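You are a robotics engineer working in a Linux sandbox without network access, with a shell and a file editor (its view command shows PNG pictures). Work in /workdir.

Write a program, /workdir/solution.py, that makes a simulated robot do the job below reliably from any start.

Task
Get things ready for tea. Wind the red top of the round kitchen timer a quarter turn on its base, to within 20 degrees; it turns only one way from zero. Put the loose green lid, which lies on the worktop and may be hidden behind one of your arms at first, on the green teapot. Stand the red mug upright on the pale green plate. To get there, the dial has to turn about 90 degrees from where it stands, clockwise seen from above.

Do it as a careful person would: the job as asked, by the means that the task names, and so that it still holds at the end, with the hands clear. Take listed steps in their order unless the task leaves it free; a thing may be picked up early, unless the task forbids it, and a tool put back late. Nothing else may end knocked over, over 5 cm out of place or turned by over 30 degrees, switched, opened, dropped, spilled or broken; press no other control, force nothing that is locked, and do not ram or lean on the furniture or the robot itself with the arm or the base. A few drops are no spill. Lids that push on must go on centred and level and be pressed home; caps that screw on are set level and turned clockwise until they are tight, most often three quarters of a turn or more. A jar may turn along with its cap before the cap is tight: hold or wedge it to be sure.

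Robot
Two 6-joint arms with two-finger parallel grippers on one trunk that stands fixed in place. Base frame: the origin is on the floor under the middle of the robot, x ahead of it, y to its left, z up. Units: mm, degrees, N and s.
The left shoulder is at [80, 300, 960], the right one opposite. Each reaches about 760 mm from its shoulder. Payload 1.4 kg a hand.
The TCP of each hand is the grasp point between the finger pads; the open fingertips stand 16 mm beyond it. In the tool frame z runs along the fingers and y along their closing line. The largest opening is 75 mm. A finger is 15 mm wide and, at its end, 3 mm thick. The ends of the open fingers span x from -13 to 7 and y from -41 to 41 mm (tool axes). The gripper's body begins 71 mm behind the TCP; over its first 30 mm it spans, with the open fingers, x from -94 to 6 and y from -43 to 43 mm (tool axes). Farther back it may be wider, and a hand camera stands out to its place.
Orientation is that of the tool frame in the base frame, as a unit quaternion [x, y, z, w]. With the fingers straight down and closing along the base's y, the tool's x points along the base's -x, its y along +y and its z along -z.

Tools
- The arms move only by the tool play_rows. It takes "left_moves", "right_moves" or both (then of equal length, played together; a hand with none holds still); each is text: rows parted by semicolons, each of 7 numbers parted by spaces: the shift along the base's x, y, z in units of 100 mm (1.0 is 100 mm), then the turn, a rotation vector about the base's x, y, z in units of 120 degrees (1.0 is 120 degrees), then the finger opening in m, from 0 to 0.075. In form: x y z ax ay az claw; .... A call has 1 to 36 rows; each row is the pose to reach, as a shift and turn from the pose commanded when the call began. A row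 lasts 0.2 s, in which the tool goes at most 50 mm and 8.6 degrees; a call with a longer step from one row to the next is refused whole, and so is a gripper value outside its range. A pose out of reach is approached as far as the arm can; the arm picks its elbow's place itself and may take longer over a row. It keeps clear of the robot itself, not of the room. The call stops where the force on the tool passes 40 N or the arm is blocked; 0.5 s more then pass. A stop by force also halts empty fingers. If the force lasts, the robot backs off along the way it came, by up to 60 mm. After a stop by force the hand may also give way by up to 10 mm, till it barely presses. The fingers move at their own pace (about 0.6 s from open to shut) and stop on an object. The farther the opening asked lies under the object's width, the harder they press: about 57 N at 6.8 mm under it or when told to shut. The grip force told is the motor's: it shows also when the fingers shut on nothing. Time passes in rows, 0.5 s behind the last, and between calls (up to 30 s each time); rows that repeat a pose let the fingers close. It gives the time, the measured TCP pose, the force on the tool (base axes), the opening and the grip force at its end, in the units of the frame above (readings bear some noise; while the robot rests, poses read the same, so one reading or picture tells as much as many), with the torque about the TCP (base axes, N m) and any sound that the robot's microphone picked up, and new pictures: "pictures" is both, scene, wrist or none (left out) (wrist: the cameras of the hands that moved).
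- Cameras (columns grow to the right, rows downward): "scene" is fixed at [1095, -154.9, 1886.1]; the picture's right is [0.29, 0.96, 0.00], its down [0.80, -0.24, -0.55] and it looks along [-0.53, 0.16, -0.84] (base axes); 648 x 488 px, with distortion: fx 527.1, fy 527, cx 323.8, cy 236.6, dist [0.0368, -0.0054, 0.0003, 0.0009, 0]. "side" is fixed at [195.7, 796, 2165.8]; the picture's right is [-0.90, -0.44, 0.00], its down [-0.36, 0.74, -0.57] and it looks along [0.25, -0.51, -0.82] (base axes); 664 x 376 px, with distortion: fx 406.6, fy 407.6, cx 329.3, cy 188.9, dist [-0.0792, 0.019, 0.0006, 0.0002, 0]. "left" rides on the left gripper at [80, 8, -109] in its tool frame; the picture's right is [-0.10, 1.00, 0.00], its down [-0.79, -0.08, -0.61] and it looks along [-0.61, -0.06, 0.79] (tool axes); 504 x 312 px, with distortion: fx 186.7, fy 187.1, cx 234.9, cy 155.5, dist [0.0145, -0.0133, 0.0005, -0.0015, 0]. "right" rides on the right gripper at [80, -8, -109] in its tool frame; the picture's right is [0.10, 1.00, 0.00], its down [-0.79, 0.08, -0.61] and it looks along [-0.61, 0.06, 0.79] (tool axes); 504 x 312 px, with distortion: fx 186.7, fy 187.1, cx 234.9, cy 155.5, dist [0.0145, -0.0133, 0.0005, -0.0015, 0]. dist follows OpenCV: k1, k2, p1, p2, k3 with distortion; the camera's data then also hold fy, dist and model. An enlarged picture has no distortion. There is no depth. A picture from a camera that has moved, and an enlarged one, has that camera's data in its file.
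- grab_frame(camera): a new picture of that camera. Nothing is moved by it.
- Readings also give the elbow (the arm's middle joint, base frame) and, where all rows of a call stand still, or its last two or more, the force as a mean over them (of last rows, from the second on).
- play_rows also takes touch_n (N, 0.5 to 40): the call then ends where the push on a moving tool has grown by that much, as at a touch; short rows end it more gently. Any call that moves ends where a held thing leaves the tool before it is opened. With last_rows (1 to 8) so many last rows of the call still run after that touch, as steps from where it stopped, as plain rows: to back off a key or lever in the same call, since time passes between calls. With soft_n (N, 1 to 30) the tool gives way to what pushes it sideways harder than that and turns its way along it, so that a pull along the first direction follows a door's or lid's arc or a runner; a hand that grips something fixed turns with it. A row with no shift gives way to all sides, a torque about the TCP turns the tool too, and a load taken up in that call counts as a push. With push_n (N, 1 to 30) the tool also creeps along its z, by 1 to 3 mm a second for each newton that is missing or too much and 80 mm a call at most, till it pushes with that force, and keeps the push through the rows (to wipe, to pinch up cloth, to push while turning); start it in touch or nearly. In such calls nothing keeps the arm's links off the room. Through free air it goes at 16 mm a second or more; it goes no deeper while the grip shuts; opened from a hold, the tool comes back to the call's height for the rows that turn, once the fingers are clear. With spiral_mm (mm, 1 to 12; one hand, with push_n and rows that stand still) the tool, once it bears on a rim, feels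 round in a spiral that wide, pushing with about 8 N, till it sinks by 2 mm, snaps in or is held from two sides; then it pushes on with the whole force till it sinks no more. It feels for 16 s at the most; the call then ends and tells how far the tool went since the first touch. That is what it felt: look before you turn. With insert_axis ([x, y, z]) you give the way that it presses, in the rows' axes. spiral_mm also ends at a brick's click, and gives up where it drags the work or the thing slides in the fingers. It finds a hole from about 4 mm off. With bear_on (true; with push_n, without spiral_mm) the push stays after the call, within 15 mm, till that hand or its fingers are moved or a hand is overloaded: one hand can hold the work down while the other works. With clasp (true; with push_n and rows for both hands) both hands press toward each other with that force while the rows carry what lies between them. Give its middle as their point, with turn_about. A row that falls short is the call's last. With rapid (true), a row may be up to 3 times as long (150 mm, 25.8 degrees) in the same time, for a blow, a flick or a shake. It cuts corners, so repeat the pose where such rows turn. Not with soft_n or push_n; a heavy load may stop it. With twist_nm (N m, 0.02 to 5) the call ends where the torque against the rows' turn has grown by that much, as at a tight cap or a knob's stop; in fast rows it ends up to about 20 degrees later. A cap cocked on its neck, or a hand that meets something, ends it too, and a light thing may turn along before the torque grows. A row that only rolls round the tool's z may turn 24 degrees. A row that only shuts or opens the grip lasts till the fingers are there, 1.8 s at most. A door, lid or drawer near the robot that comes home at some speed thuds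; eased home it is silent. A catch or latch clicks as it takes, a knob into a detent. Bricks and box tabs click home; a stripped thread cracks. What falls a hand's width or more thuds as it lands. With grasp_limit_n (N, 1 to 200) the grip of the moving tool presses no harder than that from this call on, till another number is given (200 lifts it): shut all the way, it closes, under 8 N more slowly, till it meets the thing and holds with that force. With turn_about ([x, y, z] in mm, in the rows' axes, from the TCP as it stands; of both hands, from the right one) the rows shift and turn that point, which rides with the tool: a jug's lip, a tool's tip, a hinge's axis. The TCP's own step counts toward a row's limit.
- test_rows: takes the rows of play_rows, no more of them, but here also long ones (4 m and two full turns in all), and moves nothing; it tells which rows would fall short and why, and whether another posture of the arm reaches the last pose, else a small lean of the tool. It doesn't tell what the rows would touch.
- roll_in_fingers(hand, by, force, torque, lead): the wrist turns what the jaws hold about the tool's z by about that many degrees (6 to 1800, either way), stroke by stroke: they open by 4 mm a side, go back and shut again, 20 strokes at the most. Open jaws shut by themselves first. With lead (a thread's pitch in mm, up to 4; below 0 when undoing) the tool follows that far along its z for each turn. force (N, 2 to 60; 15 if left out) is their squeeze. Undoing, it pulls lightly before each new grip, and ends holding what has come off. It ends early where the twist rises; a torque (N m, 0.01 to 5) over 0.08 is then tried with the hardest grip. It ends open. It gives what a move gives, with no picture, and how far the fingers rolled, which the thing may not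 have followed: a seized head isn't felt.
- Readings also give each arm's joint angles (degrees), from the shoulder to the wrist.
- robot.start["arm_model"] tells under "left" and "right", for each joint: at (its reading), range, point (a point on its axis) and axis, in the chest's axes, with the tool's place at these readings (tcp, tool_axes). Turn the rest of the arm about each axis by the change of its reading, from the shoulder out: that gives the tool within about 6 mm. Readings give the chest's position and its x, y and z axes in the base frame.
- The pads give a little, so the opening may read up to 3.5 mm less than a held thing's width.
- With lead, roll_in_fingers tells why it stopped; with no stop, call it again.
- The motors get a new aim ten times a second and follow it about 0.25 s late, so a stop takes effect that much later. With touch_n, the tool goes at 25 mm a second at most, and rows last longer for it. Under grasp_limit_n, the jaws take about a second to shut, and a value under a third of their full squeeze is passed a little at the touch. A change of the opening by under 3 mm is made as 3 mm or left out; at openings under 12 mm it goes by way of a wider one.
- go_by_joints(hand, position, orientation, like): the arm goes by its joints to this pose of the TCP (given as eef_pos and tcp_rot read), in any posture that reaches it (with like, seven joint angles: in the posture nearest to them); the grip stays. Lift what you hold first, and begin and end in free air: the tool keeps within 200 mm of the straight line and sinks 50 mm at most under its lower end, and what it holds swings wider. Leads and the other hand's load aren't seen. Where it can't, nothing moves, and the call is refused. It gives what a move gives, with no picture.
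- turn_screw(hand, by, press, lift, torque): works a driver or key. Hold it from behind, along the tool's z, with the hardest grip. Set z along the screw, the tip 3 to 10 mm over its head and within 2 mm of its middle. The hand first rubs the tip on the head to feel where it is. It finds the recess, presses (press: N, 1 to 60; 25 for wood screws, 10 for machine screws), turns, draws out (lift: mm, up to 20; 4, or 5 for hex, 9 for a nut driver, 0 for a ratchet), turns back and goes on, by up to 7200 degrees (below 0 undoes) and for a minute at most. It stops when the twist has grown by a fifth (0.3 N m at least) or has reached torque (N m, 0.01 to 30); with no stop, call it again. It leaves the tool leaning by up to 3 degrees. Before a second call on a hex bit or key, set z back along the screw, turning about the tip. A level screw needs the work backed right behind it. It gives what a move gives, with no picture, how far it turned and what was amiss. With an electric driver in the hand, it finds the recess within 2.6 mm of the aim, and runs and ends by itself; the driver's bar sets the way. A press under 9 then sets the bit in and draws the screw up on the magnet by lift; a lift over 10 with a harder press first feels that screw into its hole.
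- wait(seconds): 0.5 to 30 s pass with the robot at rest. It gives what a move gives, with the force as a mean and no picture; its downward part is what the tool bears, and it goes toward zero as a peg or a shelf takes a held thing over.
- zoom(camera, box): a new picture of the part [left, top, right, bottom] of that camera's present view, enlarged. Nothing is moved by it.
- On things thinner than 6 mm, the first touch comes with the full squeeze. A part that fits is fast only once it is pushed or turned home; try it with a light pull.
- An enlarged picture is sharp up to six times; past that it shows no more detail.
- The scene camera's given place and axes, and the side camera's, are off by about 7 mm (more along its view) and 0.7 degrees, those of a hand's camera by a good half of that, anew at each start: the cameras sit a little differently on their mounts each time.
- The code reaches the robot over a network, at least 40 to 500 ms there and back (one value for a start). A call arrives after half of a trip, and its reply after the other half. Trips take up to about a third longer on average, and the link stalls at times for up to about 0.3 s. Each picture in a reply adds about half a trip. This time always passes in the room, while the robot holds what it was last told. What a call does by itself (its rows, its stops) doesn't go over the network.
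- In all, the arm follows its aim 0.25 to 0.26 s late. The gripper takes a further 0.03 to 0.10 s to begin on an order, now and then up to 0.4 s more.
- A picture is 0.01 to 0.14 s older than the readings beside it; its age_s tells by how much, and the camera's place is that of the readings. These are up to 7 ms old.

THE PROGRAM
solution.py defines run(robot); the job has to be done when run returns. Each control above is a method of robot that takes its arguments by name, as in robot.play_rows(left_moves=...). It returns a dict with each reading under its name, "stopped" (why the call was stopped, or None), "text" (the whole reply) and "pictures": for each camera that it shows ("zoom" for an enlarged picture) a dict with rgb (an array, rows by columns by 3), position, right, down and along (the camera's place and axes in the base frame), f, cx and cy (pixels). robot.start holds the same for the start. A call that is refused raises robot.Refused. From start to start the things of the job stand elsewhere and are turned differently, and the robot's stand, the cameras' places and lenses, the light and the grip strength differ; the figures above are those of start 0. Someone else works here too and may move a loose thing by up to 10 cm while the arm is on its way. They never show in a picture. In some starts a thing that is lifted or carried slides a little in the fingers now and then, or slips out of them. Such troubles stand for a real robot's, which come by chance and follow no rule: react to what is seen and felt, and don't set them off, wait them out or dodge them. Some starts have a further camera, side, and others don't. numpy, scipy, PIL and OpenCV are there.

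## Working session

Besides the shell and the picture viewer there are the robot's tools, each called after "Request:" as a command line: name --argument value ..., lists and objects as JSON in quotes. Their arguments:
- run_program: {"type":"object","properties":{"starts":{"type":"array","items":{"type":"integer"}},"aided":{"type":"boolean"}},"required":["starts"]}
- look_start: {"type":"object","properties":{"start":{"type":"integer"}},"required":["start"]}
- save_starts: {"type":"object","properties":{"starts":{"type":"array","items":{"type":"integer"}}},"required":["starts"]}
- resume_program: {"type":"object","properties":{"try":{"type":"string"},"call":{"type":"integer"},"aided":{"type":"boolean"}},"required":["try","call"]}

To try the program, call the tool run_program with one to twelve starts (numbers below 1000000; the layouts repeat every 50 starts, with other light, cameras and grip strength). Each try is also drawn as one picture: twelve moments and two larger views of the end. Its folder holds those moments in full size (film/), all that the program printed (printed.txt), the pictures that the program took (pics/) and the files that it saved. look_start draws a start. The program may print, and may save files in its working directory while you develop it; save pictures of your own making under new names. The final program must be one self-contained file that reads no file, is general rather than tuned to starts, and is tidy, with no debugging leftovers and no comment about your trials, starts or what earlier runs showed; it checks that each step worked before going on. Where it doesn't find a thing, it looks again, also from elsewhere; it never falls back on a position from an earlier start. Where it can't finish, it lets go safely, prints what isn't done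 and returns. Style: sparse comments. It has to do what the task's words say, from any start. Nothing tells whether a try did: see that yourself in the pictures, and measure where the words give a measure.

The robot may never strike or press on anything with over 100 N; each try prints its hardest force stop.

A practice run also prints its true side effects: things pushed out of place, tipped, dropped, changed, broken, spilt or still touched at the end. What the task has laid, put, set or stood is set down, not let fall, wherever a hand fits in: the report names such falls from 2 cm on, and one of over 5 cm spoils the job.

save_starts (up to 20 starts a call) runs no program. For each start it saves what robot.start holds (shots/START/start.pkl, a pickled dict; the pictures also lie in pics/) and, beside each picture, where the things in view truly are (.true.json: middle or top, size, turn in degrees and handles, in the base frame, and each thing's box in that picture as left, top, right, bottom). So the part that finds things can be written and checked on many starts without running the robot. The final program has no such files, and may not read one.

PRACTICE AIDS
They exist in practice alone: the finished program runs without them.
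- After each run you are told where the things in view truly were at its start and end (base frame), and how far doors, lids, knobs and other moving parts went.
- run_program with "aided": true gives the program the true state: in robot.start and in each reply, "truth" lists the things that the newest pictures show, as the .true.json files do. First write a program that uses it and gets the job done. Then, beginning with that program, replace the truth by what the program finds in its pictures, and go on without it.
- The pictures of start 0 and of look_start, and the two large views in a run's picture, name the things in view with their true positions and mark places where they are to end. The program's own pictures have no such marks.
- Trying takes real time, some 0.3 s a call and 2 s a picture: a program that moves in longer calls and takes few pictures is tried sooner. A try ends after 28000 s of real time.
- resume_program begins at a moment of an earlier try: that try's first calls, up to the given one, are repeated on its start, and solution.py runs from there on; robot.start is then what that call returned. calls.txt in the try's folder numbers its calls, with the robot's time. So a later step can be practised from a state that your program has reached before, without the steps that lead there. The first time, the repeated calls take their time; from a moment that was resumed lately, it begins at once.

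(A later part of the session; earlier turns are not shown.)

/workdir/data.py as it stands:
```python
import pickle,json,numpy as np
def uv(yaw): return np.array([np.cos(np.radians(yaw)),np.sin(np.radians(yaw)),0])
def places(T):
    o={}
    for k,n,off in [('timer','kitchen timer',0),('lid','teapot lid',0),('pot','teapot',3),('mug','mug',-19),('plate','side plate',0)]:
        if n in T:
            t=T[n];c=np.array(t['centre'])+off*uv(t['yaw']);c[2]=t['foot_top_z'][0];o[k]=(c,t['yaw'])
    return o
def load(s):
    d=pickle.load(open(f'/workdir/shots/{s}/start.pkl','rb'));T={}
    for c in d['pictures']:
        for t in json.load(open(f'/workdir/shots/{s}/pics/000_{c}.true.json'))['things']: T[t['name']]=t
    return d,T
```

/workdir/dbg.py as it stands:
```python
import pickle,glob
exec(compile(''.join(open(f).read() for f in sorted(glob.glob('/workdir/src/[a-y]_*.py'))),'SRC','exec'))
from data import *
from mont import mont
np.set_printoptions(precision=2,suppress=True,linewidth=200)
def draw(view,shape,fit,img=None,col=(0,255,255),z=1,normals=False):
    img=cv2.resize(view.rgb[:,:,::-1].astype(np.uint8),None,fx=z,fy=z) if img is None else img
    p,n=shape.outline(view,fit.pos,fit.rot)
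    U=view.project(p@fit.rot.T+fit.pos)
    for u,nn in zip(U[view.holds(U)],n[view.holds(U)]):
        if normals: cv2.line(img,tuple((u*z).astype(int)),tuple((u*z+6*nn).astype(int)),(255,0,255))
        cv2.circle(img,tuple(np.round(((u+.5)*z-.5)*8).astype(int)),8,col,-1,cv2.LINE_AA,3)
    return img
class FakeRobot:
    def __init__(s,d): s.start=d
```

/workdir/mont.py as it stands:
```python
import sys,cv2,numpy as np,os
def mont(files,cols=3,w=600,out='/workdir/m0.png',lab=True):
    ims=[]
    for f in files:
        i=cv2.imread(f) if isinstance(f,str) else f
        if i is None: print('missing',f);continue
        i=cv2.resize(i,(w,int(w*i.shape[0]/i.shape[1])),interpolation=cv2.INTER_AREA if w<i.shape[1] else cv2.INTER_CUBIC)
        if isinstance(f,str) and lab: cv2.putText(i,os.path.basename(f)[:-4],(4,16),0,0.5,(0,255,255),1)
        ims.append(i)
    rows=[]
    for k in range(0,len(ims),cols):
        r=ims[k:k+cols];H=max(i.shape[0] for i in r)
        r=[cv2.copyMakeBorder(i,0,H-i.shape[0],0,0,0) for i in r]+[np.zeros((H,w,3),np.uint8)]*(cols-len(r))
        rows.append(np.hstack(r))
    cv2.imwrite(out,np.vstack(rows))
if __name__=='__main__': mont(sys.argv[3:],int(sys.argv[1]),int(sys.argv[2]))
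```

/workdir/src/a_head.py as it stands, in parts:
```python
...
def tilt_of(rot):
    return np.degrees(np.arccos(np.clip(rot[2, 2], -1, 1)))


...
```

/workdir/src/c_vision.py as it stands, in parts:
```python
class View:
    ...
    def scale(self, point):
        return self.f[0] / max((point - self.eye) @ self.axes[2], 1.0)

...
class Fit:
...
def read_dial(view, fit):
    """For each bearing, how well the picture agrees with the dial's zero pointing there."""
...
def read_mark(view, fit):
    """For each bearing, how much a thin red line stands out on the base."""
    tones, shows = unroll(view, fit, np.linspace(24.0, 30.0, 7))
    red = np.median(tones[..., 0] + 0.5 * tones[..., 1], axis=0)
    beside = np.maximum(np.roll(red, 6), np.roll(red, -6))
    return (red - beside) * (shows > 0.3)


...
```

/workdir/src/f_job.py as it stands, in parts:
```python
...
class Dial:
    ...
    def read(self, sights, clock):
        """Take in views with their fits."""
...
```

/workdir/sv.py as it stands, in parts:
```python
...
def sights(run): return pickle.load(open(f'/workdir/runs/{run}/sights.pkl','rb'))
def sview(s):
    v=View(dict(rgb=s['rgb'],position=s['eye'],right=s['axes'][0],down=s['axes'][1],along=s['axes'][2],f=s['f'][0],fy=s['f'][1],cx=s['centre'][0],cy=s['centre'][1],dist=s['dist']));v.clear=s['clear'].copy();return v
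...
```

```bash
cd /workdir && grep -vE 'learn' runs/037_start105/trace.txt | cut -c1-200 | sed -n 1,175p
```

```text
  1   2.1   play l 7 by [-30.    0.  114.4] err [-0.5  0.2 -1.3] q [ 0.  3. 96. 65. 90. -0.] F [ 0.3  0.4 -2.1]  
  3   3.5   see fingers far off [ 1.9 -1.9  0.9] tilt [-0. -0.] sup 0.98 score 0.87 
  3   3.5 mount left [ 1.8  1.9 -1. ]
  4   5.9   play r 7 by [-30.   -0.  115.6] err [-0.6 -0.3  1.7] q [ 0.  3. 96. 66. 90. -0.] F [-2.5  0.5 -3. ]  
  6   7.3   see fingers far off [-4.2  3.9  4.8] tilt [-0.  0.] sup 0.99 score 0.94 
  6   7.3 mount right [ 1.6 -3.9  6.2]
  8   7.3   see pot far off [-0.5  1.5 -2. ] tilt [-0.  0.] sup 0.63 score 0.79 
  8   7.3 confirm scene pot [ 555.8 -173.7  900. ] (array([nan, nan, nan]), np.float64(130.0), np.float64(0.23)) | true [nan nan nan] yaw None tilt None
  9   7.3   see mug far off [-0.2 -0.1  2. ] tilt [-0.  0.] sup 0.56 score 0.82 
  9   7.3 confirm scene mug [550. 165. 900.] (array([nan, nan, nan]), np.float64(300.0), np.float64(0.07)) | true [nan nan nan] yaw None tilt None
 10   7.3   see plate far off [ 0.3 -4.9 -3.4] tilt [-0.  0.] sup 1.00 score 0.95 
 10   7.3 confirm scene plate [546.7 382.2 900. ] (array([nan, nan, nan]), np.float64(0.0), np.float64(0.0)) | true [nan nan nan] yaw None tilt None
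 11   7.3   see lid far off [-2.1 -1.9  1.9] tilt [-0.  0.] sup 0.59 score 0.70 
 11   7.3 confirm scene lid [ 635. -395.  900.] (array([nan, nan, nan]), np.float64(0.0), np.float64(0.0)) | true [nan nan nan] yaw None tilt None
 12   7.3   see timer far off [-1.5  3.   1.5] tilt [-0. -0.] sup 0.86 score 1.00 
 12   7.3 confirm scene timer [555.  20. 900.] (array([nan, nan, nan]), np.float64(0.0), np.float64(0.0)) | true [nan nan nan] yaw None tilt None
 12   7.3 plan_stroke ['left', 49.0, 20.6, 51.5]
 13  15.3   play l 14 by [ 212.3 -276.7  -66.3] err [-2.1  0.8  1.6] q [ 37.  28.  64.  44. 114.  23.] F [-6.7  7.9 -5. ]  
 15  15.3   see lid far off [-4.4 -2.2  0.2] tilt [0. 0.] sup 0.11 score 0.26 
 15  15.3 confirm scene lid [ 678.8 -374.8  900. ] None | true [nan nan nan] yaw None tilt None
 16  15.3   see timer wrist off [14.2  3.5 10. ] tilt [-2.4 -2.3] sup 0.90 score 1.00 
 18  17.9   see timer wrist off [-0.2  0.2 -0.1] tilt [-2.2 -2.2] sup 0.90 score 1.00 
 19  22.5   play l 6 by [ 50.8   4.2 -53.8] err [-1.5 -1.5 -0.2] q [ 37.  49.  40.  57. 129.  46.] F [-11.    9.3  -4.1]  
 20  22.5   see timer wrist off [ 0.6  4.4 -0.7] tilt [-0.1  0.2] sup 0.92 score 0.95 
 21  26.6   play l 2 by [ 2.3  6.  -0.5] err [-1.1  0.1 -1.8] q [ 36.  47.  44.  54. 129.  46.] F [-2.9  2.5 -3.7] W 
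 22  26.6   see timer wrist off [-0.7 -1.4  0.3] tilt [-0.1 -0.1] sup 0.88 score 0.89 
 23  31.4   play l 5 by [  0.4  -1.3 -29.9] err [-0.6 -1.   0.4] q [ 36.  46.  53.  46. 129.  46.] F [-2.5  1.3 -1.2] W 
 24  31.4   see timer wrist off [-0.2 -0.5  0. ] tilt [ 0.  -0.3] sup 0.75 score 0.99 
 25  31.4   see timer far off [0.1 1.  0.3] tilt [-0. -0.] sup 0.52 score 0.45 
 25  31.4 DIAL 0 zero 266 unchecked 0 marks [0. 0. 0. 0.] | true None base None
 26  34.2   grip 0.0 -> 60.9 17.1
 27  41.9   play l 34 by [ 0.3  3.2 -0. ] err [0.3 1.7 1.4] q [27. 30. 81. 17. 87. -2.] F [ 1.8 -0.8 -0.1]  
 28  43.0   grip 75.0 -> 74.8 0.0
 29  44.6   play l 4 by [-0.  0. 34.] err [ 0.   0.  -4.5] q [27. 30. 74. 24. 87. -2.] F [-1.9  0.6 -2.5]  
 30  44.6   see timer wrist off [1.9 0.1 2.4] tilt [-0.8 -0.9] sup 0.86 score 0.91 
 31  44.6   see timer far off [-0.   0.4  0.7] tilt [-0.  0.] sup 0.57 score 0.47 
 31  44.6 DIAL 50 zero 216 unchecked 51 marks [0. 0.] | true None base None
 31  44.6 plan_stroke ['left', 49.0, 20.6, 53.0]
 32  51.1   play l 16 by [-36.7 -17.5  26.3] err [ 0.4  0.7 -2.8] q [ 40.  42.  46.  59. 130.  49.] F [ 0.4 -0.1 -0.6]  
 34  51.1   see timer wrist off [-1.4 -3.3 -1.6] tilt [ 0.2 -0. ] sup 0.92 score 1.00 
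 35  53.9   play l 4 by [ 35.7  10.2 -22.7] err [-0.1 -0.8  2.3] q [ 37.  47.  44.  54. 129.  45.] F [-7.3  5.4 -2.7]  
 36  53.9   see timer wrist off [ 1.5  3.2 -0. ] tilt [ 0.3 -0.1] sup 0.91 score 0.94 
 37  57.3   play l 2 by [ 1.5  3.6 -2.3] err [-1.8 -0.5 -0.7] q [ 36.  46.  45.  53. 128.  44.] F [-3.1  2.2 -1.8] W 
 38  57.3   see timer wrist off [ 0.1 -0.3  0.3] tilt [ 0.1 -0.2] sup 0.89 score 0.90 
 39  62.3   play l 5 by [  1.6   0.1 -31.1] err [-1.2  0.7 -3.2] q [ 36.  45.  55.  45. 128.  44.] F [ 5.4 -4.8  0.8] W 
 40  65.5   play l 2 by [ 1.2 -0.7  3.2] err [-0.6  0.  -4.1] q [ 36.  45.  55.  45. 128.  45.] F [-7.5  6.5 -2.5] W 
 41  68.6   play l 2 by [ 0.6 -0.   4.1] err [-0.3 -0.5 -1. ] q [ 36.  45.  55.  44. 128.  44.] F [ 1.  -0.8  0.6] W 
 42  68.6   see timer wrist off [-0.  -0.1 -0.1] tilt [ 0.1 -0.2] sup 0.77 score 1.00 
 43  68.6   see timer far off [0.3 0.3 0.5] tilt [-0.  0.] sup 0.48 score 0.44 
 43  68.6 DIAL 49 zero 217 unchecked 51 marks [0. 0. 0.] | true None base None
 44  71.3   grip 0.0 -> 61.2 16.2
 45  79.2   play l 34 by [ 0.3  3.3 -0. ] err [-0.2  0.4 -0.5] q [26. 30. 81. 16. 85. -4.] F [-6.6  3.8 -2.4]  
 46  80.3   grip 75.0 -> 75.1 0.1
 47  81.8   play l 4 by [-0.  0. 34.] err [-0.3 -0.3 -2.1] q [26. 30. 75. 24. 85. -4.] F [ 1.2  0.  -1.2]  
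 48  81.8   see timer wrist off [ 0.6 -1.1  0.6] tilt [-0.7 -0.1] sup 0.84 score 0.93 
 49  81.8   see timer far off [0.4 0.3 1.2] tilt [-0.  0.] sup 0.59 score 0.51 
 49  81.8 DIAL 99 zero 167 unchecked 104 marks [0. 0.] | true None base None
 50  86.7   play l 16 by [-261.2  259.1  112.8] err [ 0.9 -0.8  0.1] q [  0. -40. 114.  51.  90.   0.] F [-1.6 -0.6 -0.6]  
 51  86.7   see timer far off [-0.2  1.4  2.7] tilt [-0. -0.] sup 0.85 score 1.00 
 51  86.7 DIAL 99 zero 167 unchecked 104 marks [0.] | true None base None
 52  91.4   play r 16 by [206.8 270.8 -90.6] err [-0.1 -3.1  3.2] q [ 26.  28.  67.  44.  70. -21.] F [4.  1.5 3.2]  
 53  91.4   see timer wrist off [ 44.9  15.4 -18.4] tilt [-10.7  -5. ] sup 0.48 score 0.72 
 54  91.4   see timer wrist off [ 47.4  17.7 -19.4] tilt [-10.3  -5.2] sup 0.84 score 0.66 WIDE
 56  93.6   see timer wrist off [ 2.6  3.6 -1.9] tilt [-10.9  -6.5] sup 0.53 score 0.78 
 56  93.6 DIAL 60 zero 172 unchecked 0 marks [0.6] | true None base None
 56  93.6 plan_stroke ['left', 46.0, 10.6, 43.0]
 57  98.4   play r 15 by [-193.6 -266.5   83.8] err [-0.6  0.8  3.3] q [  0. -40. 113.  52.  90.   0.] F [-0.3  0.6  0.7]  
 58 103.8   play l 15 by [ 242.  -265.   -89.2] err [-1.6  1.2  3. ] q [ 36.  39.  51.  51. 120.  36.] F [-3.2  2.1 -1.6]  
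 60 103.8   see timer wrist off [-1.  -1.9 -1. ] tilt [0.2 0.2] sup 0.89 score 0.99 
 61 105.9   play l 3 by [ 20.5   0.5 -27.9] err [-1.5 -0.1 -0.2] q [ 34.  42.  51.  47. 119.  34.] F [-6.5  4.  -1.1]  
 62 105.9   see timer wrist off [1.4 2.5 0.2] tilt [-0.  0.] sup 0.89 score 0.92 
 63 109.3   play l 2 by [2.9 2.5 0.4] err [ 0.2 -1.5 -0.7] q [ 34.  43.  51.  46. 119.  34.] F [ 3.7 -3.4  2.6] W 
 64 109.3   see timer wrist off [0.1 0.1 0.2] tilt [-0.  0.] sup 0.88 score 0.89 
 65 113.8   play l 5 by [ -0.1   1.6 -31.2] err [ 7.5 -3.7 14.9] q [ 34.  41.  59.  37. 119.  34.] F [ 0.3 -0.1  2.6] W 
 65 113.8 RECOVER Trouble the left hand has come down on something
 66 116.7   play l 5 by [-0.  0. 40.] err [-0.7 -0.5  1. ] q [ 34.  43.  46.  49. 120.  35.] F [-6.1  5.7 -2.6]  
 67 123.2   play l 17 by [-270.5  265.8   89.3] err [-1.4 -0.7  0.9] q [  0. -40. 113.  52.  90.   0.] F [-0.3 -1.7  1. ]  
 69 123.2   see pot far off [ 0.3  2.3 -2.1] tilt [-0.  0.] sup 0.74 score 0.76 
 69 123.2 confirm scene pot [ 582.3 -118.7  900. ] (array([nan, nan, nan]), np.float64(130.0), np.float64(0.2)) | true [nan nan nan] yaw None tilt None
 69 123.2 plan_stroke ['left', 49.0, -34.4, 23.0]
 70 128.5   play l 14 by [ 215.5 -224.3  -78.5] err [ 0.3  0.7 -0.7] q [24. 16. 87. 25. 81. -7.] F [-1.7  1.1 -1. ]  
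 72 128.5   see timer wrist off [-2.  -2.8 -0. ] tilt [-0.8 -0.2] sup 0.92 score 1.00 
 73 131.1   play l 5 by [ 47.1 -36.4 -35.4] err [0.8 1.  0.5] q [26. 30. 76. 22. 82. -6.] F [-5.9  3.1 -1.6]  
 74 131.1   see timer wrist off [ 1.  -0.4 -0. ] tilt [-0.9 -0.1] sup 0.92 score 0.92 
 75 135.2   play l 5 by [  0.   -0.5 -32.5] err [-0.7  0.2 -0.5] q [26. 30. 82. 15. 82. -6.] F [ 4.  -1.6  1. ] W 
 76 135.2   see timer wrist off [1.1 1.4 0.4] tilt [-0.7 -0.5] sup 0.86 score 0.99 
 77 135.2   see timer far off [ 1.  -0.4  0.3] tilt [-0.  0.] sup 0.33 score 0.12 
 77 135.2 DIAL 60 zero 172 unchecked 0 marks [0. 0.] | true None base None
 78 137.9   grip 0.0 -> 60.9 16.0
 79 143.1   play l 22 by [ 1.1  1.  -0. ] err [ 0.9 -0.   0.3] q [ 21.  35.  73.  25.  63. -26.] F [-4.7  0.6 -1.3]  
 80 144.2   grip 75.0 -> 74.8 0.1
 81 145.7   play l 4 by [-0.  0. 34.] err [-1.2  0.1 -2.7] q [ 21.  35.  66.  33.  62. -26.] F [-5.3  1.9 -2. ]  
 82 145.7   see timer wrist off [ 0.4 -1.3  0.9] tilt [-1.1  0.2] sup 0.93 score 1.00 
 83 145.7   see timer far off [-0.3 -1.6  0.8] tilt [-0.  0.] sup 0.52 score 0.59 
 83 145.7 DIAL 82 zero 150 unchecked 23 marks [0. 0.] | true None base None
 83 145.7 plan_stroke ['left', 49.0, -39.4, 10.5]
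 84 150.1   play l 10 by [-30.2  24.4  49.8] err [ 0.9  0.1 -3.1] q [ 23.  22.  76.  31.  77. -11.] F [1.1 0.3 0.4]  
 86 150.1   see timer wrist off [-1.4 -2.3 -0.1] tilt [-0.7 -0.2] sup 0.93 score 1.00 
 87 152.4   play l 4 by [ 28.4 -26.9 -45.1] err [0.4 0.7 2.8] q [ 25.  30.  74.  24.  78. -10.] F [-5.4  3.9 -1.3]  
 88 152.4   see timer wrist off [ 0.1 -0.7 -1.4] tilt [-0.7  0.2] sup 0.93 score 0.97 
 89 156.7   play l 6 by [  0.   -0.8 -36. ] err [-0.4  0.4 -3. ] q [ 25.  31.  81.  16.  78. -10.] F [ 1.5 -0.8 -0.1] W 
 90 159.9   play l 2 by [ 0.4 -0.4  3.1] err [-0.3 -0.4 -2.1] q [ 25.  31.  81.  16.  77. -10.] F [ 1.  -0.1 -0.3] W 
 91 159.9   see timer wrist off [-0.1  0.8  1.3] tilt [-0.6 -0.4] sup 0.90 score 1.00 
 92 159.9   see timer far off [-0.2 -1.4  1. ] tilt [-0. -0.] sup 0.32 score 0.15 
 92 159.9 DIAL 81 zero 151 unchecked 23 marks [0. 0.] | true None base None
 93 162.5   grip 0.0 -> 61.2 16.6
 94 166.6   play l 17 by [ 0.5  0.5 -0. ] err [0.7 0.8 0.2] q [ 23.  33.  78.  20.  68. -19.] F [ 1.  -1.5 -0.6]  
 95 167.8   grip 75.0 -> 75.1 0.1
 96 169.2   play l 4 by [-0.  0. 34.] err [-1.3  0.9 -6.3] q [ 23.  33.  72.  27.  68. -19.] F [-7.   2.5 -4.3]  
 97 169.2   see timer wrist off [0.2 0.1 1.4] tilt [-0.8 -0.2] sup 0.89 score 0.98 
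 98 169.2   see timer far off [-0.8 -2.   1. ] tilt [-0.  0.] sup 0.48 score 0.51 
 98 169.2 DIAL 91 zero 141 unchecked 33 marks [0.] | true None base None
 98 169.2 plan_stroke ['left', 49.0, -39.4, 12.0]
 99 173.2   play l 8 by [-30.3  23.6  55.7] err [ 0.9  0.9 -1.8] q [ 23.  21.  77.  30.  76. -11.] F [ 4.2 -0.1  3.1]  
101 173.2   see timer wrist off [-1.1 -2.  -0.2] tilt [-0.5  0. ] sup 0.93 score 1.00 
102 175.4   play l 4 by [ 29.  -27.7 -46.5] err [1.7 2.5 0.8] q [ 25.  30.  75.  23.  77. -11.] F [-10.2   5.2  -2.6]  
103 175.4   see timer wrist off [ 0.1 -0.6 -0.3] tilt [-0.5 -0.1] sup 0.90 score 0.95 
104 178.9   play l 2 by [-1.7 -2.5 -1. ] err [ 0.2 -0.3  0. ] q [ 25.  30.  75.  23.  77. -10.] F [-0.4  1.3 -0.1] W 
105 178.9   see timer wrist off [ 0.1  0.  -0. ] tilt [-0.5  0. ] sup 0.91 score 0.94 
106 182.9   play l 5 by [ -0.1   0.8 -32.1] err [-1.3 -0.1 -1.6] q [ 25.  31.  82.  16.  77. -10.] F [ 0.6  0.7 -0.1] W 
107 182.9   see timer wrist off [-0.  -0.3  0.6] tilt [-0.4 -0.4] sup 0.89 score 1.00 
108 182.9   see timer far off [-0.9 -1.8  1.2] tilt [-0. -0.] sup 0.31 score 0.12 
108 182.9 DIAL 90 zero 142 unchecked 33 marks [0. 0. 0.] | true None base None
109 185.6   grip 0.0 -> 60.9 17.1
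110 189.9   play l 18 by [ 0.6  0.5 -0. ] err [0.7 0.6 0.2] q [ 23.  33.  78.  20.  67. -20.] F [ 0.7 -0.1  0.6]  
111 191.0   grip 75.0 -> 75.1 0.1
112 192.5   play l 4 by [-0.  0. 34.] err [-0.8  0.1 -3.1] q [ 23.  33.  71.  28.  67. -20.] F [ 3.2 -2.1  0. ]  
113 192.5   see timer wrist off [ 0.6 -0.   1. ] tilt [-0.6  0.1] sup 0.92 score 0.97 
114 192.5   see timer far off [-1.5 -2.7  1.1] tilt [-0.  0.] sup 0.48 score 0.56 
114 192.5 DIAL 100 zero 132 unchecked 45 marks [0.] | true None base None
115 197.4   play l 16 by [-260.8  260.   118.7] err [-0.3 -0.5  0.6] q [ -0. -40. 114.  51.  90.  -0.] F [ 0.7 -2.9  3.4]  
116 197.4   see timer far off [-2.7 -0.6  3.8] tilt [-0.  0.] sup 0.85 score 1.00 
116 197.4 DIAL 100 zero 132 unchecked 45 marks [0.] | true None base None
117 202.4   play r 15 by [172.  326.3 -77. ] err [ 0.4 -1.   3.2] q [ 43.  36.  48.  56. 109.   4.] F [4.2 3.7 3. ]  
118 202.4   see timer wrist off [-35.8  -2.4   8.1] tilt [11.5  2.3] sup 0.82 score 0.96 
120 204.0   see timer wrist off [-0.2  0.  -0.2] tilt [11.4  2.4] sup 0.82 score 0.96 
121 204.0   see timer far off [-2.7 -0.6  3.7] tilt [-0.  0.] sup 0.87 score 1.00 
121 204.0 confirm scene timer [554.1  21.3 900. ] (array([nan, nan, nan]), np.float64(0.0), np.float64(0.0)) | true [nan nan nan] yaw None tilt None
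121 204.0 FORGET right [  0.   -0.3  -0.7  -2.7  -4.8  10.7 -22.2 -38.9   2.5]
121 204.0 DIAL 103 zero 129 unchecked 45 marks [0.] | true None base None
122 210.0   play r 17 by [-175.4 -320.8   69.7] err [-0.9 -0.6  0.6] q [ -0. -40. 114.  51.  90.  -0.] F [-0.3 -0.7  2.4]  
123 214.1   play l 12 by [ 198.6 -238.2  -54. ] err [-0.8 -0.2  1.7] q [29. 28. 56. 56. 88.  0.] F [-5.4  3.  -3.8]  
124 214.1   see timer wrist off [-1.5 -1.2 -0.3] tilt [0.2 0.4] sup 0.89 score 1.00 
124 214.1 DIAL 98 zero 134 unchecked 45 marks [0.] | true None base None
124 214.1 plan_take ['right', 46.0, -9.9, 0.0]
125 216.1   grip 44.0 -> 44.1 0.1
126 220.4   play l 12 by [-197.7  238.9   51.7] err [-1.2 -0.  -0. ] q [ -0. -40. 114.  51.  90.  -0.] F [-1.5  0.3  1.4]  
127 224.1   play r 12 by [ 291.4  -74.2 -116.6] err [0.2 1.7 1.7] q [-5. 27. 74. 34. 98. -1.] F [ 2.9 -0.3  1.5]  
129 224.1   see pot far off [-2.5 11.3 -4.9] tilt [-0.  0.] sup 0.72 score 0.76 
129 224.1 confirm scene pot [ 586.6 -131.7  900. ] (array([nan, nan, nan]), np.float64(135.0), np.float64(0.24)) | true [nan nan nan] yaw None tilt None
130 224.1   see lid wrist off [21.7 15.4  3.6] tilt [ 5.3 -2. ] sup 0.90 score 0.88 
132 226.5   see lid wrist off [-0.5 -0.3  0.4] tilt [ 4.6 -1.7] sup 0.85 score 0.87 
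133 228.8   play r 5 by [ 58.9   2.8 -34.5] err [-1.3 -0.6 -0.8] q [-5. 42. 59. 34. 98.  1.] F [-8.7  0.2 -2.9]  
134 228.8   see lid wrist off [ 0.3 -0.2 -0.3] tilt [ 3.1 -1.3] sup 0.86 score 0.80 
135 232.8   play r 5 by [  0.8  -1.5 -31.6] err [-0.1  0.   0.2] q [-5. 42. 66. 27. 97.  2.] F [-0.7 -0.3 -0.5] W 
136 232.8   see lid wrist off [ 1.1 -3.6  0.5] tilt [1.9 0. ] sup 0.52 score 0.68 
137 232.8   see lid wrist off [ 0.7 -3.9  0.3] tilt [1.3 0.3] sup 0.59 score 0.71 
138 236.8   play r 2 by [ 0.9 -4.3  0.1] err [ 0.2  1.3 -1.8] q [-5. 43. 65. 28. 97.  2.] F [-4.4  0.  -1.5] W 
139 239.9   play r 2 by [-0.2 -1.3  1.8] err [ 0.1  0.5 -2.3] q [-5. 43. 65. 27. 97.  2.] F [ 5.7 -0.1  1. ] W 
140 243.1   play r 2 by [-0.1 -0.5  2.3] err [0.2 0.1 1.4] q [-5. 43. 65. 27. 97.  2.] F [-4.1 -0.4 -0.8] W 
141 245.0   grip 0.0 -> 18.8 28.0
141 245.0 plan_slide [0.0, 0.0, 0.0]
142 246.7   play r 5 by [-0.  0. 30.] err [ 0.7 -0.2 -2.2] q [-5. 43. 58. 34. 97.  2.] F [-4.9  0.2 -2.5]  0.8
143 246.7   see lifted wrist off [-1.1  2.2  1.1] tilt [2.2 0.4] sup 0.67 score 0.75 
143 246.7   hold [28.6  1.3 28.8] tilt 2.3 to seat [  51.7 -284.   -80.2] | true [nan nan nan] None
143 246.7 plan_put [19.7]
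144 253.6   play r 23 by [-53.4 284.2 109.5] err [ 1.3 -2.2  2.5] q [23. 43. 33. 55. 96. -1.] F [ 1.1 -0.4 -0.1]  0.8
146 253.6   see lifted wrist off [-0.4 -0.4 -0. ] tilt [-0.1 -0.2] sup 0.74 score 0.64 
146 253.6   hold [28.9  1.1 28.4] tilt 2.6 to seat [ 1.3 -2.4 31.9] | true [nan nan nan] None
147 253.6   see pot wrist off [-7.7  0.6  0.4] tilt [2.6 0.5] sup 0.57 score 0.67 
147 253.6   look: to seat [ 9.6  3.7 30.5] | true [nan nan nan] None sup 0.90
148 258.4   play r 3 by [-7.7 -3.4 -8.4] err [ 0.6  0.1 -0.7] q [23. 44. 33. 57. 96. -1.] F [4.1 2.1 1.5] W 0.8
149 258.4   see lifted wrist off [-0.5 -0.3 -0.1] tilt [-0.4  0.9] sup 0.73 score 0.71 
149 258.4   hold [29.4  1.  28. ] tilt 1.1 to seat [ 0.  -0.3 21.2] | true [nan nan nan] None
150 258.4   see pot wrist off [-4.9  2.3  0.1] tilt [1.7 2.2] sup 0.61 score 0.58 
```

View /workdir/runs/037_start105/film.png

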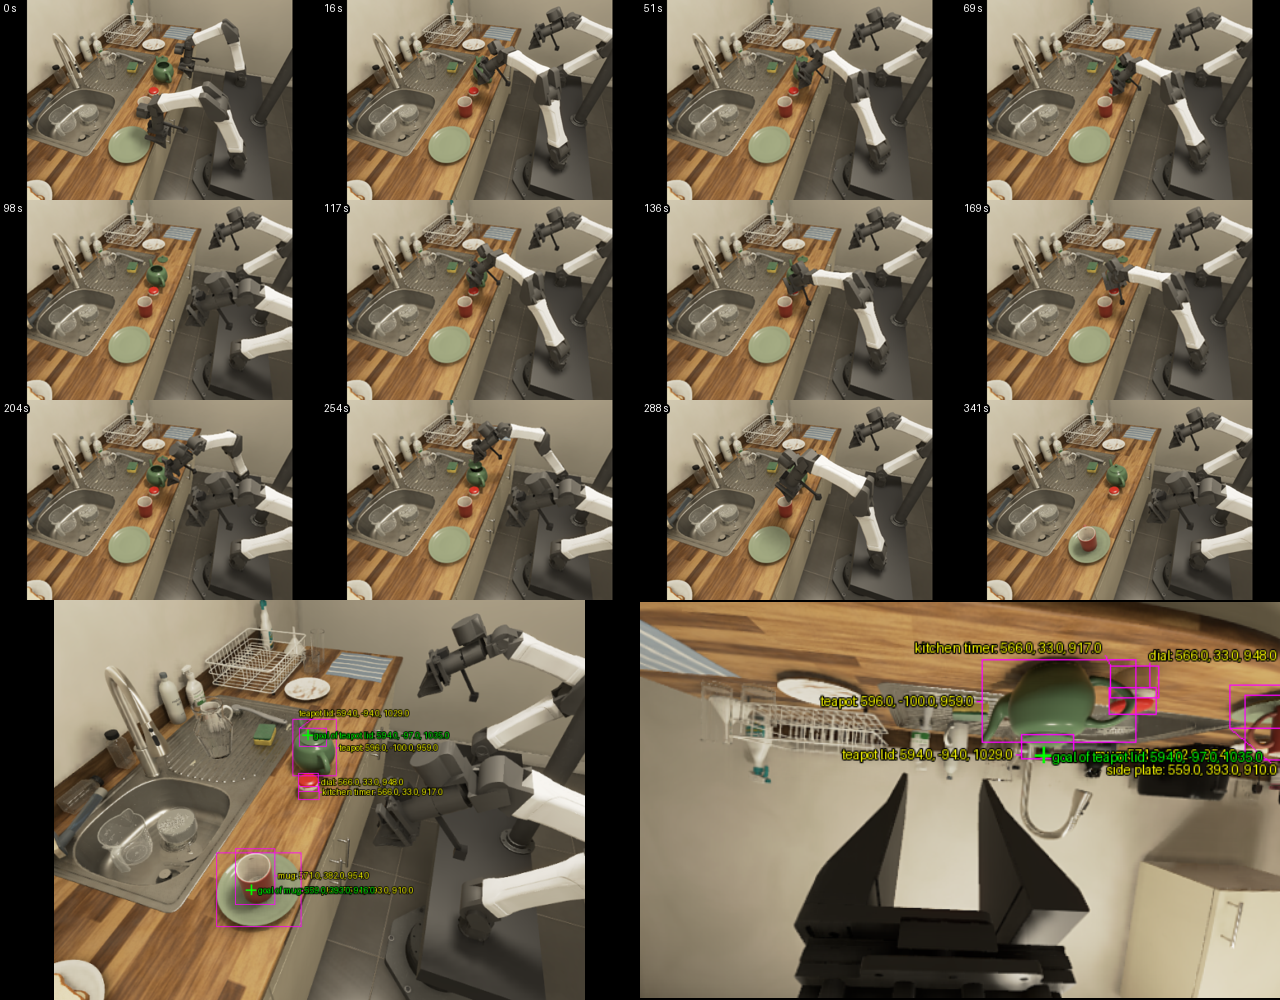

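```bash
cd /workdir && cat sv.py; python sv.py 037_start105 53 54 56 118 120 124 2>&1 | tail -3; grep learn runs/037_start105/trace.txt | grep ' r ' | head
```

```text
from dbg import *
import sys
def sights(run): return pickle.load(open(f'/workdir/runs/{run}/sights.pkl','rb'))
def sview(s):
    v=View(dict(rgb=s['rgb'],position=s['eye'],right=s['axes'][0],down=s['axes'][1],along=s['axes'][2],f=s['f'][0],fy=s['f'][1],cx=s['centre'][0],cy=s['centre'][1],dist=s['dist']));v.clear=s['clear'].copy();return v
def pic(s,fit=None,label=''):
    v=sview(s);sh=SHAPES.get(s['name']) or (LIFTED_LID if s['name']=='lifted' else Fingers());im=s['rgb'][:,:,::-1].copy()
    c,_=cv2.findContours(1-v.clear,cv2.RETR_LIST,cv2.CHAIN_APPROX_NONE);cv2.drawContours(im,c,-1,(255,128,0),1)
    fit=fit or Fit(*s['fit'][:3]);im=draw(v,sh,fit,im)
    if s['arm'] and s['args'][3]>.1: im=im[::-1,::-1].copy()
    cv2.putText(im,'%s %d %s %.2f'%(label,s['n'],s['name'],fit.support),(4,16),0,.5,(0,255,255),1);return im
if __name__=='__main__':
    N=[int(a) for a in sys.argv[2:]];mont([pic(s) for s in sights(sys.argv[1]) if s['n'] in N],4,490)
 56  93.6   learn r [  0.   -0.3  -0.7  -2.7  -4.8  10.7 -22.2 -38.9   2.5] 
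120 204.0   learn r [  0.   -0.3  -0.7  -2.7  -4.8  10.7 -22.2 -38.9   2.5] MOVED [-33.7 -13.4   0. ]
121 204.0   learn r [ -0.3  -0.   -0.8  -0.7  -5.2   3.6   5.2 -17.8   4.2] 
132 226.5   learn r [ -0.7   0.1  -0.4  -0.8  -4.6   1.8 -14.5 -28.2   2.2] 
134 228.8   learn r [ -0.7   0.2  -0.5  -0.6  -4.3   1.  -13.9 -26.2   3. ] 
137 232.8   learn r [ -0.6   0.2  -0.4  -0.8  -4.1   0.6 -14.7 -22.    2.4] 
147 253.6   learn r [ -0.8   0.3  -0.4  -1.   -4.1   0.2  -7.5 -15.2   0.8] 
150 258.4   learn r [ -0.8   0.3  -0.4  -1.   -4.   -0.2  -7.5 -13.8   0.2] 
```

View /workdir/m0.png

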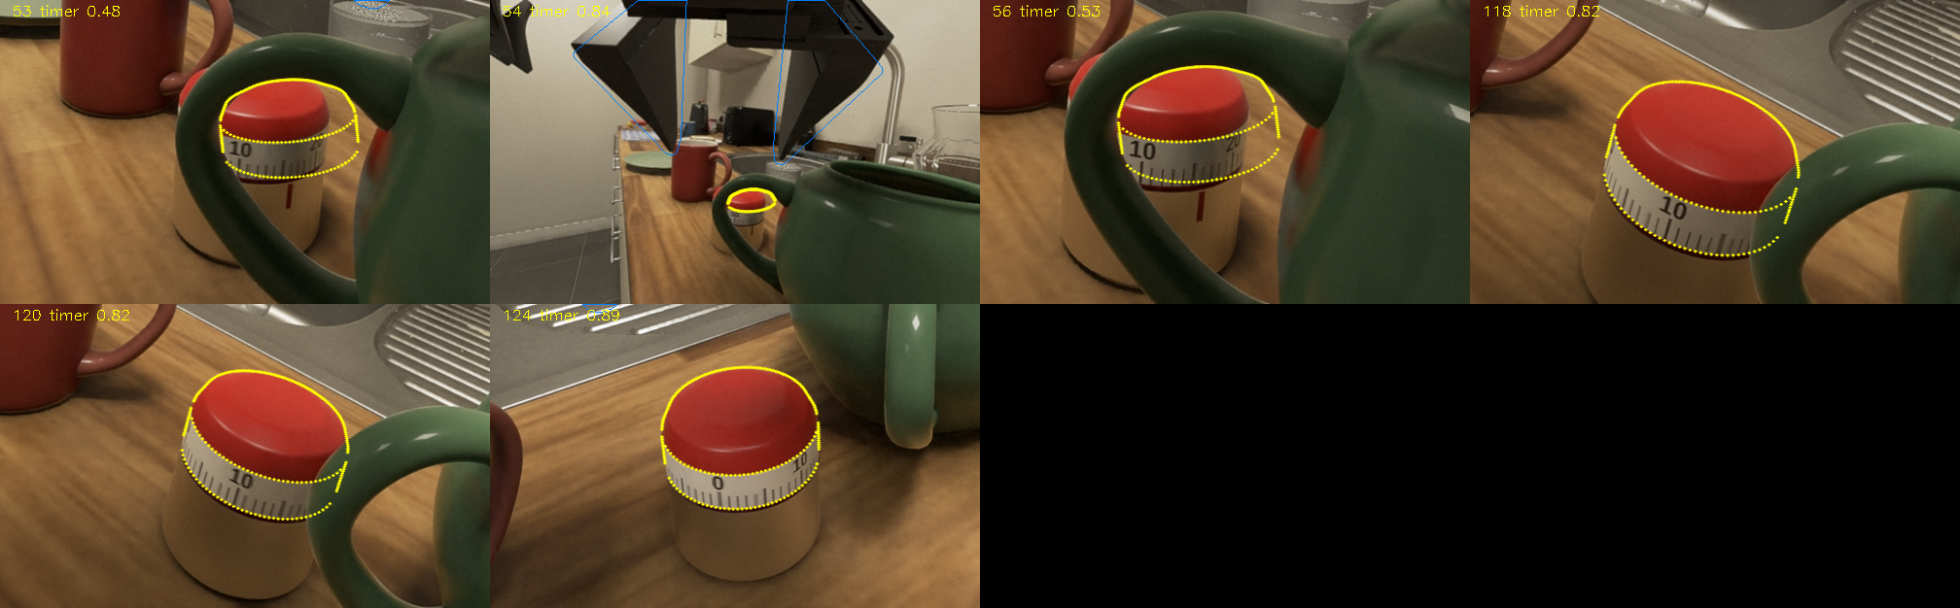

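```bash
cd /workdir && cat dbg.py | head -40; ls runs/037_start105/pics | sed -n 18,40p | tr '\n' ' '; sed -n 50,60p runs/037_start105/calls.txt | cut -c1-120
cat > t61.py <<'EOF'
from sv import *
import glob,os
rows=[]
for d in sorted(glob.glob('/workdir/runs/03[3467]_*')):
    run=os.path.basename(d)
    try: S=sights(run)
    except Exception: continue
    for s in S:
        if s['name']!='timer' or s['args'][2][0]>60 or s['args'][2][0]<10: continue
        v=sview(s);f=Fit(*s['fit'][:3])
        if f.support<0.48: continue
        c=read_dial(v,f);m=read_mark(v,f)
        rows.append((run,s['n'],s['args'][3]>.1,f.support,c.max(),c.argmax(),m.max(),m.argmax(),v.scale(f.pos),tilt_of(f.rot)))
pickle.dump(rows,open('t61.pkl','wb'))
for wrist in (True,False):
    a=np.array([r[3:] for r in rows if r[2]==wrist])
    print('wrist' if wrist else 'far',len(a),'support',np.percentile(a[:,0],[0,1,5,25,50]).round(2),'corr',np.percentile(a[:,1],[0,1,5,25,50,95]).round(2))
for r in sorted([r for r in rows if r[2]],key=lambda r:r[4])[:12]: print(r[:2],np.round(r[3:],2))
EOF
time python t61.py
```

```text
import pickle,glob
exec(compile(''.join(open(f).read() for f in sorted(glob.glob('/workdir/src/[a-y]_*.py'))),'SRC','exec'))
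from data import *
from mont import mont
np.set_printoptions(precision=2,suppress=True,linewidth=200)
def draw(view,shape,fit,img=None,col=(0,255,255),z=1,normals=False):
    img=cv2.resize(view.rgb[:,:,::-1].astype(np.uint8),None,fx=z,fy=z) if img is None else img
    p,n=shape.outline(view,fit.pos,fit.rot)
    U=view.project(p@fit.rot.T+fit.pos)
    for u,nn in zip(U[view.holds(U)],n[view.holds(U)]):
        if normals: cv2.line(img,tuple((u*z).astype(int)),tuple((u*z+6*nn).astype(int)),(255,0,255))
        cv2.circle(img,tuple(np.round(((u+.5)*z-.5)*8).astype(int)),8,col,-1,cv2.LINE_AA,3)
    return img
class FakeRobot:
    def __init__(s,d): s.start=d
010_zoom.png 011_zoom.json 011_zoom.png 012_zoom.json 012_zoom.png 013_zoom.json 013_zoom.png 016_scene.json 016_scene.png 017_zoom.json 017_zoom.png 018_zoom.json 018_zoom.png 020_zoom.json 020_zoom.png 023_zoom.json 023_zoom.png 025_zoom.json 025_zoom.png 028_zoom.json 028_zoom.png 029_zoom.json 029_zoom.png 50 86.7 s play_rows
51 86.9 s zoom
52 91.4 s play_rows
53 91.6 s zoom
54 92.0 s zoom
55 93.6 s wait
56 93.8 s zoom
57 98.4 s play_rows
58 103.8 s play_rows
59 104.0 s grab_frame
60 104.4 s zoom
wrist 399 support [0.53 0.74 0.78 0.84 0.89] corr [0.49 0.73 0.81 0.85 0.87 0.92]
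far 184 support [0.48 0.48 0.51 0.65 0.85] corr [0.39 0.44 0.48 0.77 0.85 0.93]
('037_start105', 56) [  0.53   0.49  71.     0.65 232.     2.58  12.69]
('037_start104', 38) [  0.85   0.61  11.     0.01 152.     2.94   0.32]
('037_start104', 46) [  0.87   0.7  349.     0.01 159.     3.01   0.35]
('037_start104', 35) [  0.76   0.71   9.     0.01 249.     2.89   0.43]
('036_start76', 18) [  0.8    0.73   7.     0.01 187.     2.75   0.31]
('036_start74', 56) [  0.82   0.75   0.     0.01 145.     2.71   0.32]
('034_start69', 29) [  0.91   0.76  22.     0.01 195.     2.55   0.71]
('037_start107', 79) [  0.74   0.76 124.     0.94 183.     2.97   0.29]
('036_start70', 18) [  0.79   0.76 162.     0.88 162.     2.74   0.23]
('036_start74', 53) [  0.8    0.78 359.     0.01 218.     2.69   0.32]
('037_start105', 120) [  0.82   0.78  69.     0.01 209.     2.57  11.64]
('034_start69', 19) [  0.9    0.79  73.     0.01 306.     2.57   1.23]
real	0m14.553s
user	0m13.323s
sys	0m1.276s
```

```bash
cd /workdir && ls runs/037_start105/pics | grep scene.png | tr '\n' ' '; python - <<'EOF'
import cv2,glob,numpy as np
f=sorted(glob.glob('/workdir/runs/037_start105/pics/*scene.png'))
ims=[cv2.resize(cv2.imread(x)[120:340,150:450],None,fx=2,fy=2) for x in f[3:6]]
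for im,x in zip(ims,f[3:6]): cv2.putText(im,x[-13:],(5,20),0,.6,(0,255,255),2)
cv2.imwrite('/workdir/m0.png',np.hstack(ims))
EOF
```

```text
000_scene.png 008_scene.png 016_scene.png 039_scene.png 073_scene.png 085_scene.png 088_scene.png 104_scene.png 121_scene.png 153_scene.png 172_scene.png 188_scene.png 201_scene.png 
```

View /workdir/m0.png

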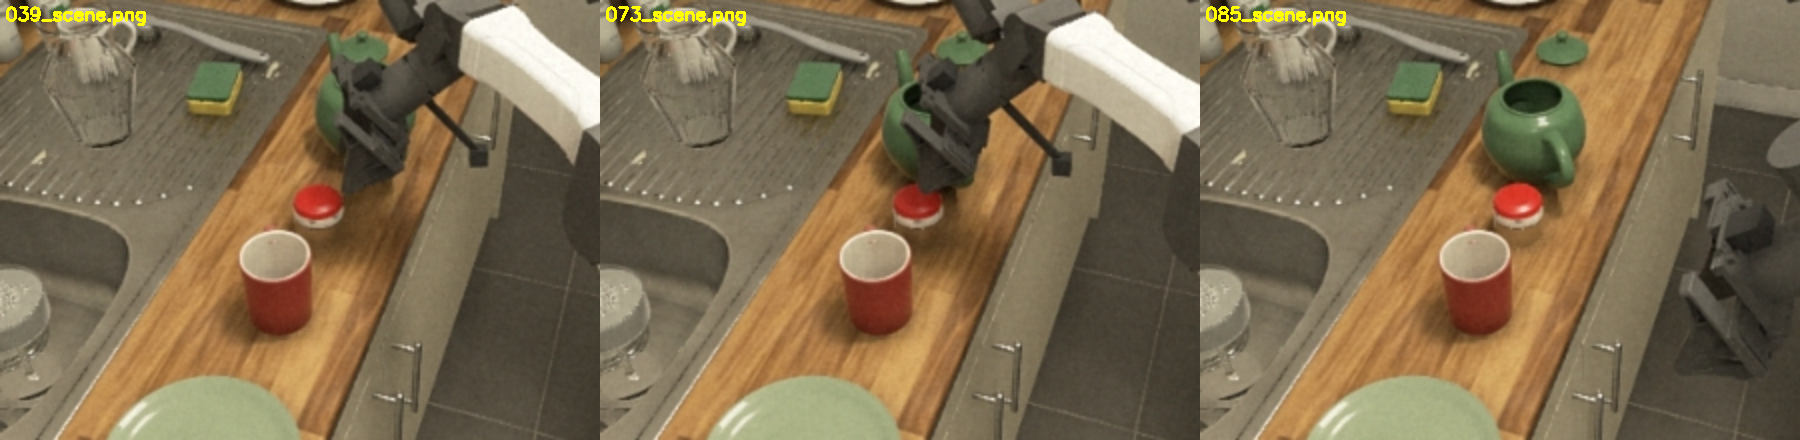

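```bash
cd /workdir && cat > t62.py <<'EOF'
from sv import *
import glob,os
rows=[]
for d in sorted(glob.glob('/workdir/runs/0[23]*_*')):
    run=os.path.basename(d)
    if int(run[:3])<26: continue
    try: S=sights(run)
    except Exception: continue
    for s in S:
        if s['name']!='timer' or s['args'][2][0]>60 or s['args'][2][0]<10: continue
        T=s['T']
        if 'kitchen timer' not in T or 'dial' not in T: continue
        v=sview(s);f=Fit(*s['fit'][:3])
        if f.support<0.48: continue
        c=read_dial(v,f);m=read_mark(v,f)
        rows.append((run,s['n'],s['args'][3]>.1,f.support,c,m,T['kitchen timer']['yaw'],T['dial'].get('now')))
pickle.dump(rows,open('t62.pkl','wb'))
print(len(rows))
EOF
time python t62.py; python - <<'EOF'
import pickle,numpy as np
R=pickle.load(open('/workdir/t62.pkl','rb'));w=lambda d:(d+180)%360-180
M=[r for r in R if r[5].max()>0.25]
d=np.array([w(r[5].argmax()-r[6]) for r in M]);base=np.median(d%360);d=w(d-base);print('marks',len(M),'base',base,np.percentile(d,[0,1,5,50,95,99,100]))
for r,x in zip(M,d):
    if abs(x)>6: print(r[:3],round(r[3],2),'mark',r[5].max().round(2),x,'corr',r[4].max().round(2))
z=np.array([r[4][(int(round(r[6]+base-r[7]))+np.arange(-5,6))%360].max() for r in M]);W=np.array([r[2] for r in M])
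print('corr at true zero: wrist',np.percentile(z[W],[0,1,5,25,50]).round(2),'far',np.percentile(z[~W],[0,1,5,25,50]).round(2))
z=np.array([r[4][(int(round(r[6]+base-r[7]))+np.arange(15,346))%360].max() for r in M])
print('best wrong corr: wrist',np.percentile(z[W],[50,95,100]).round(2),'far',np.percentile(z[~W],[50,95,100]).round(2))
EOF
```

```text
981
marks 424 base 270.0 [-3. -3. -2.  0.  2.  3.  4.]
corr at true zero: wrist [0.76 0.78 0.8  0.83 0.85] far [0.07 0.19 0.44 0.8  0.85]
best wrong corr: wrist [0.73 0.83 0.86] far [0.73 0.84 0.85]
real	0m26.593s
user	0m22.878s
sys	0m3.541s
```

```bash
cd /workdir && for f in runs/0{2[6-9],3[0-7]}_*/trace.txt; do grep -A1 WIDE $f | grep -v '^--' | sed "s|^|$(basename $(dirname $f)) |" ; done | grep -B1 learn | grep WIDE | cut -c1-150 | head -20; echo; for f in runs/0{2[6-9],3[0-7]}_*/trace.txt; do grep -c WIDE $f; done | awk '{s+=$1} END {print s, NR}'
python - <<'EOF'
import glob,re,numpy as np,collections
T=collections.defaultdict(list)
for f in glob.glob('/workdir/runs/03[0-7]_*/trace.txt')+glob.glob('/workdir/runs/02[6-9]_*/trace.txt'):
    if '035' in f: continue
    L=open(f).read().split('\n')
    for a,b in zip(L,L[1:]):
        m=re.search(r'see (\w+) wrist off \[.*?\] tilt \[(.*?)\] sup ([\d.]+)',a)
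        if m and 'learn' in b: T[m[1]].append((np.hypot(*map(float,m[2].split())),float(m[3]),f[14:27],a[:3]))
for k,v in T.items():
    a=np.array([x[:2] for x in v]);print(k,len(a),'tilt',np.percentile(a[:,0],[50,90,99,100]).round(1),'sup',np.percentile(a[:,1],[0,1,5,50]).round(2),[(round(float(x[0]),1),)+x[1:] for x in sorted(v)[-3:]])
EOF
```

```text
20 84
timer 559 tilt [ 0.4  1.8  5.3 12.7] sup [0.53 0.74 0.78 0.89] [(9.0, 0.88, '029_start27/t', ' 17'), (11.6, 0.82, '037_start105/', '120'), (12.7, 0.53, '037_start105/', ' 56')]
lid 201 tilt [ 0.8  3.1  6.3 15.2] sup [0.3  0.36 0.63 0.89] [(6.3, 0.61, '033_start22/t', ' 88'), (14.1, 0.3, '037_start100/', ' 85'), (15.2, 0.59, '037_start100/', ' 87')]
pot 162 tilt [0.6 1.  2.7 3.6] sup [0.48 0.51 0.53 0.66] [(2.6, 0.57, '037_start105/', '147'), (2.8, 0.61, '037_start105/', '150'), (3.6, 0.64, '032_start22/t', ' 84')]
mug 190 tilt [0.4 0.8 2.6 4. ] sup [0.58 0.6  0.67 0.83] [(2.5, 0.92, '036_start80/t', ' 83'), (2.9, 0.96, '032_start22/t', '100'), (4.0, 0.79, '032_start28/t', ' 57')]
plate 123 tilt [0.5 0.8 1.1 1.2] sup [0.72 0.74 0.83 0.97] [(1.0, 1.0, '036_start76/t', ' 94'), (1.1, 0.72, '029_start17/t', '113'), (1.2, 0.92, '030_start18/t', ' 89')]
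```

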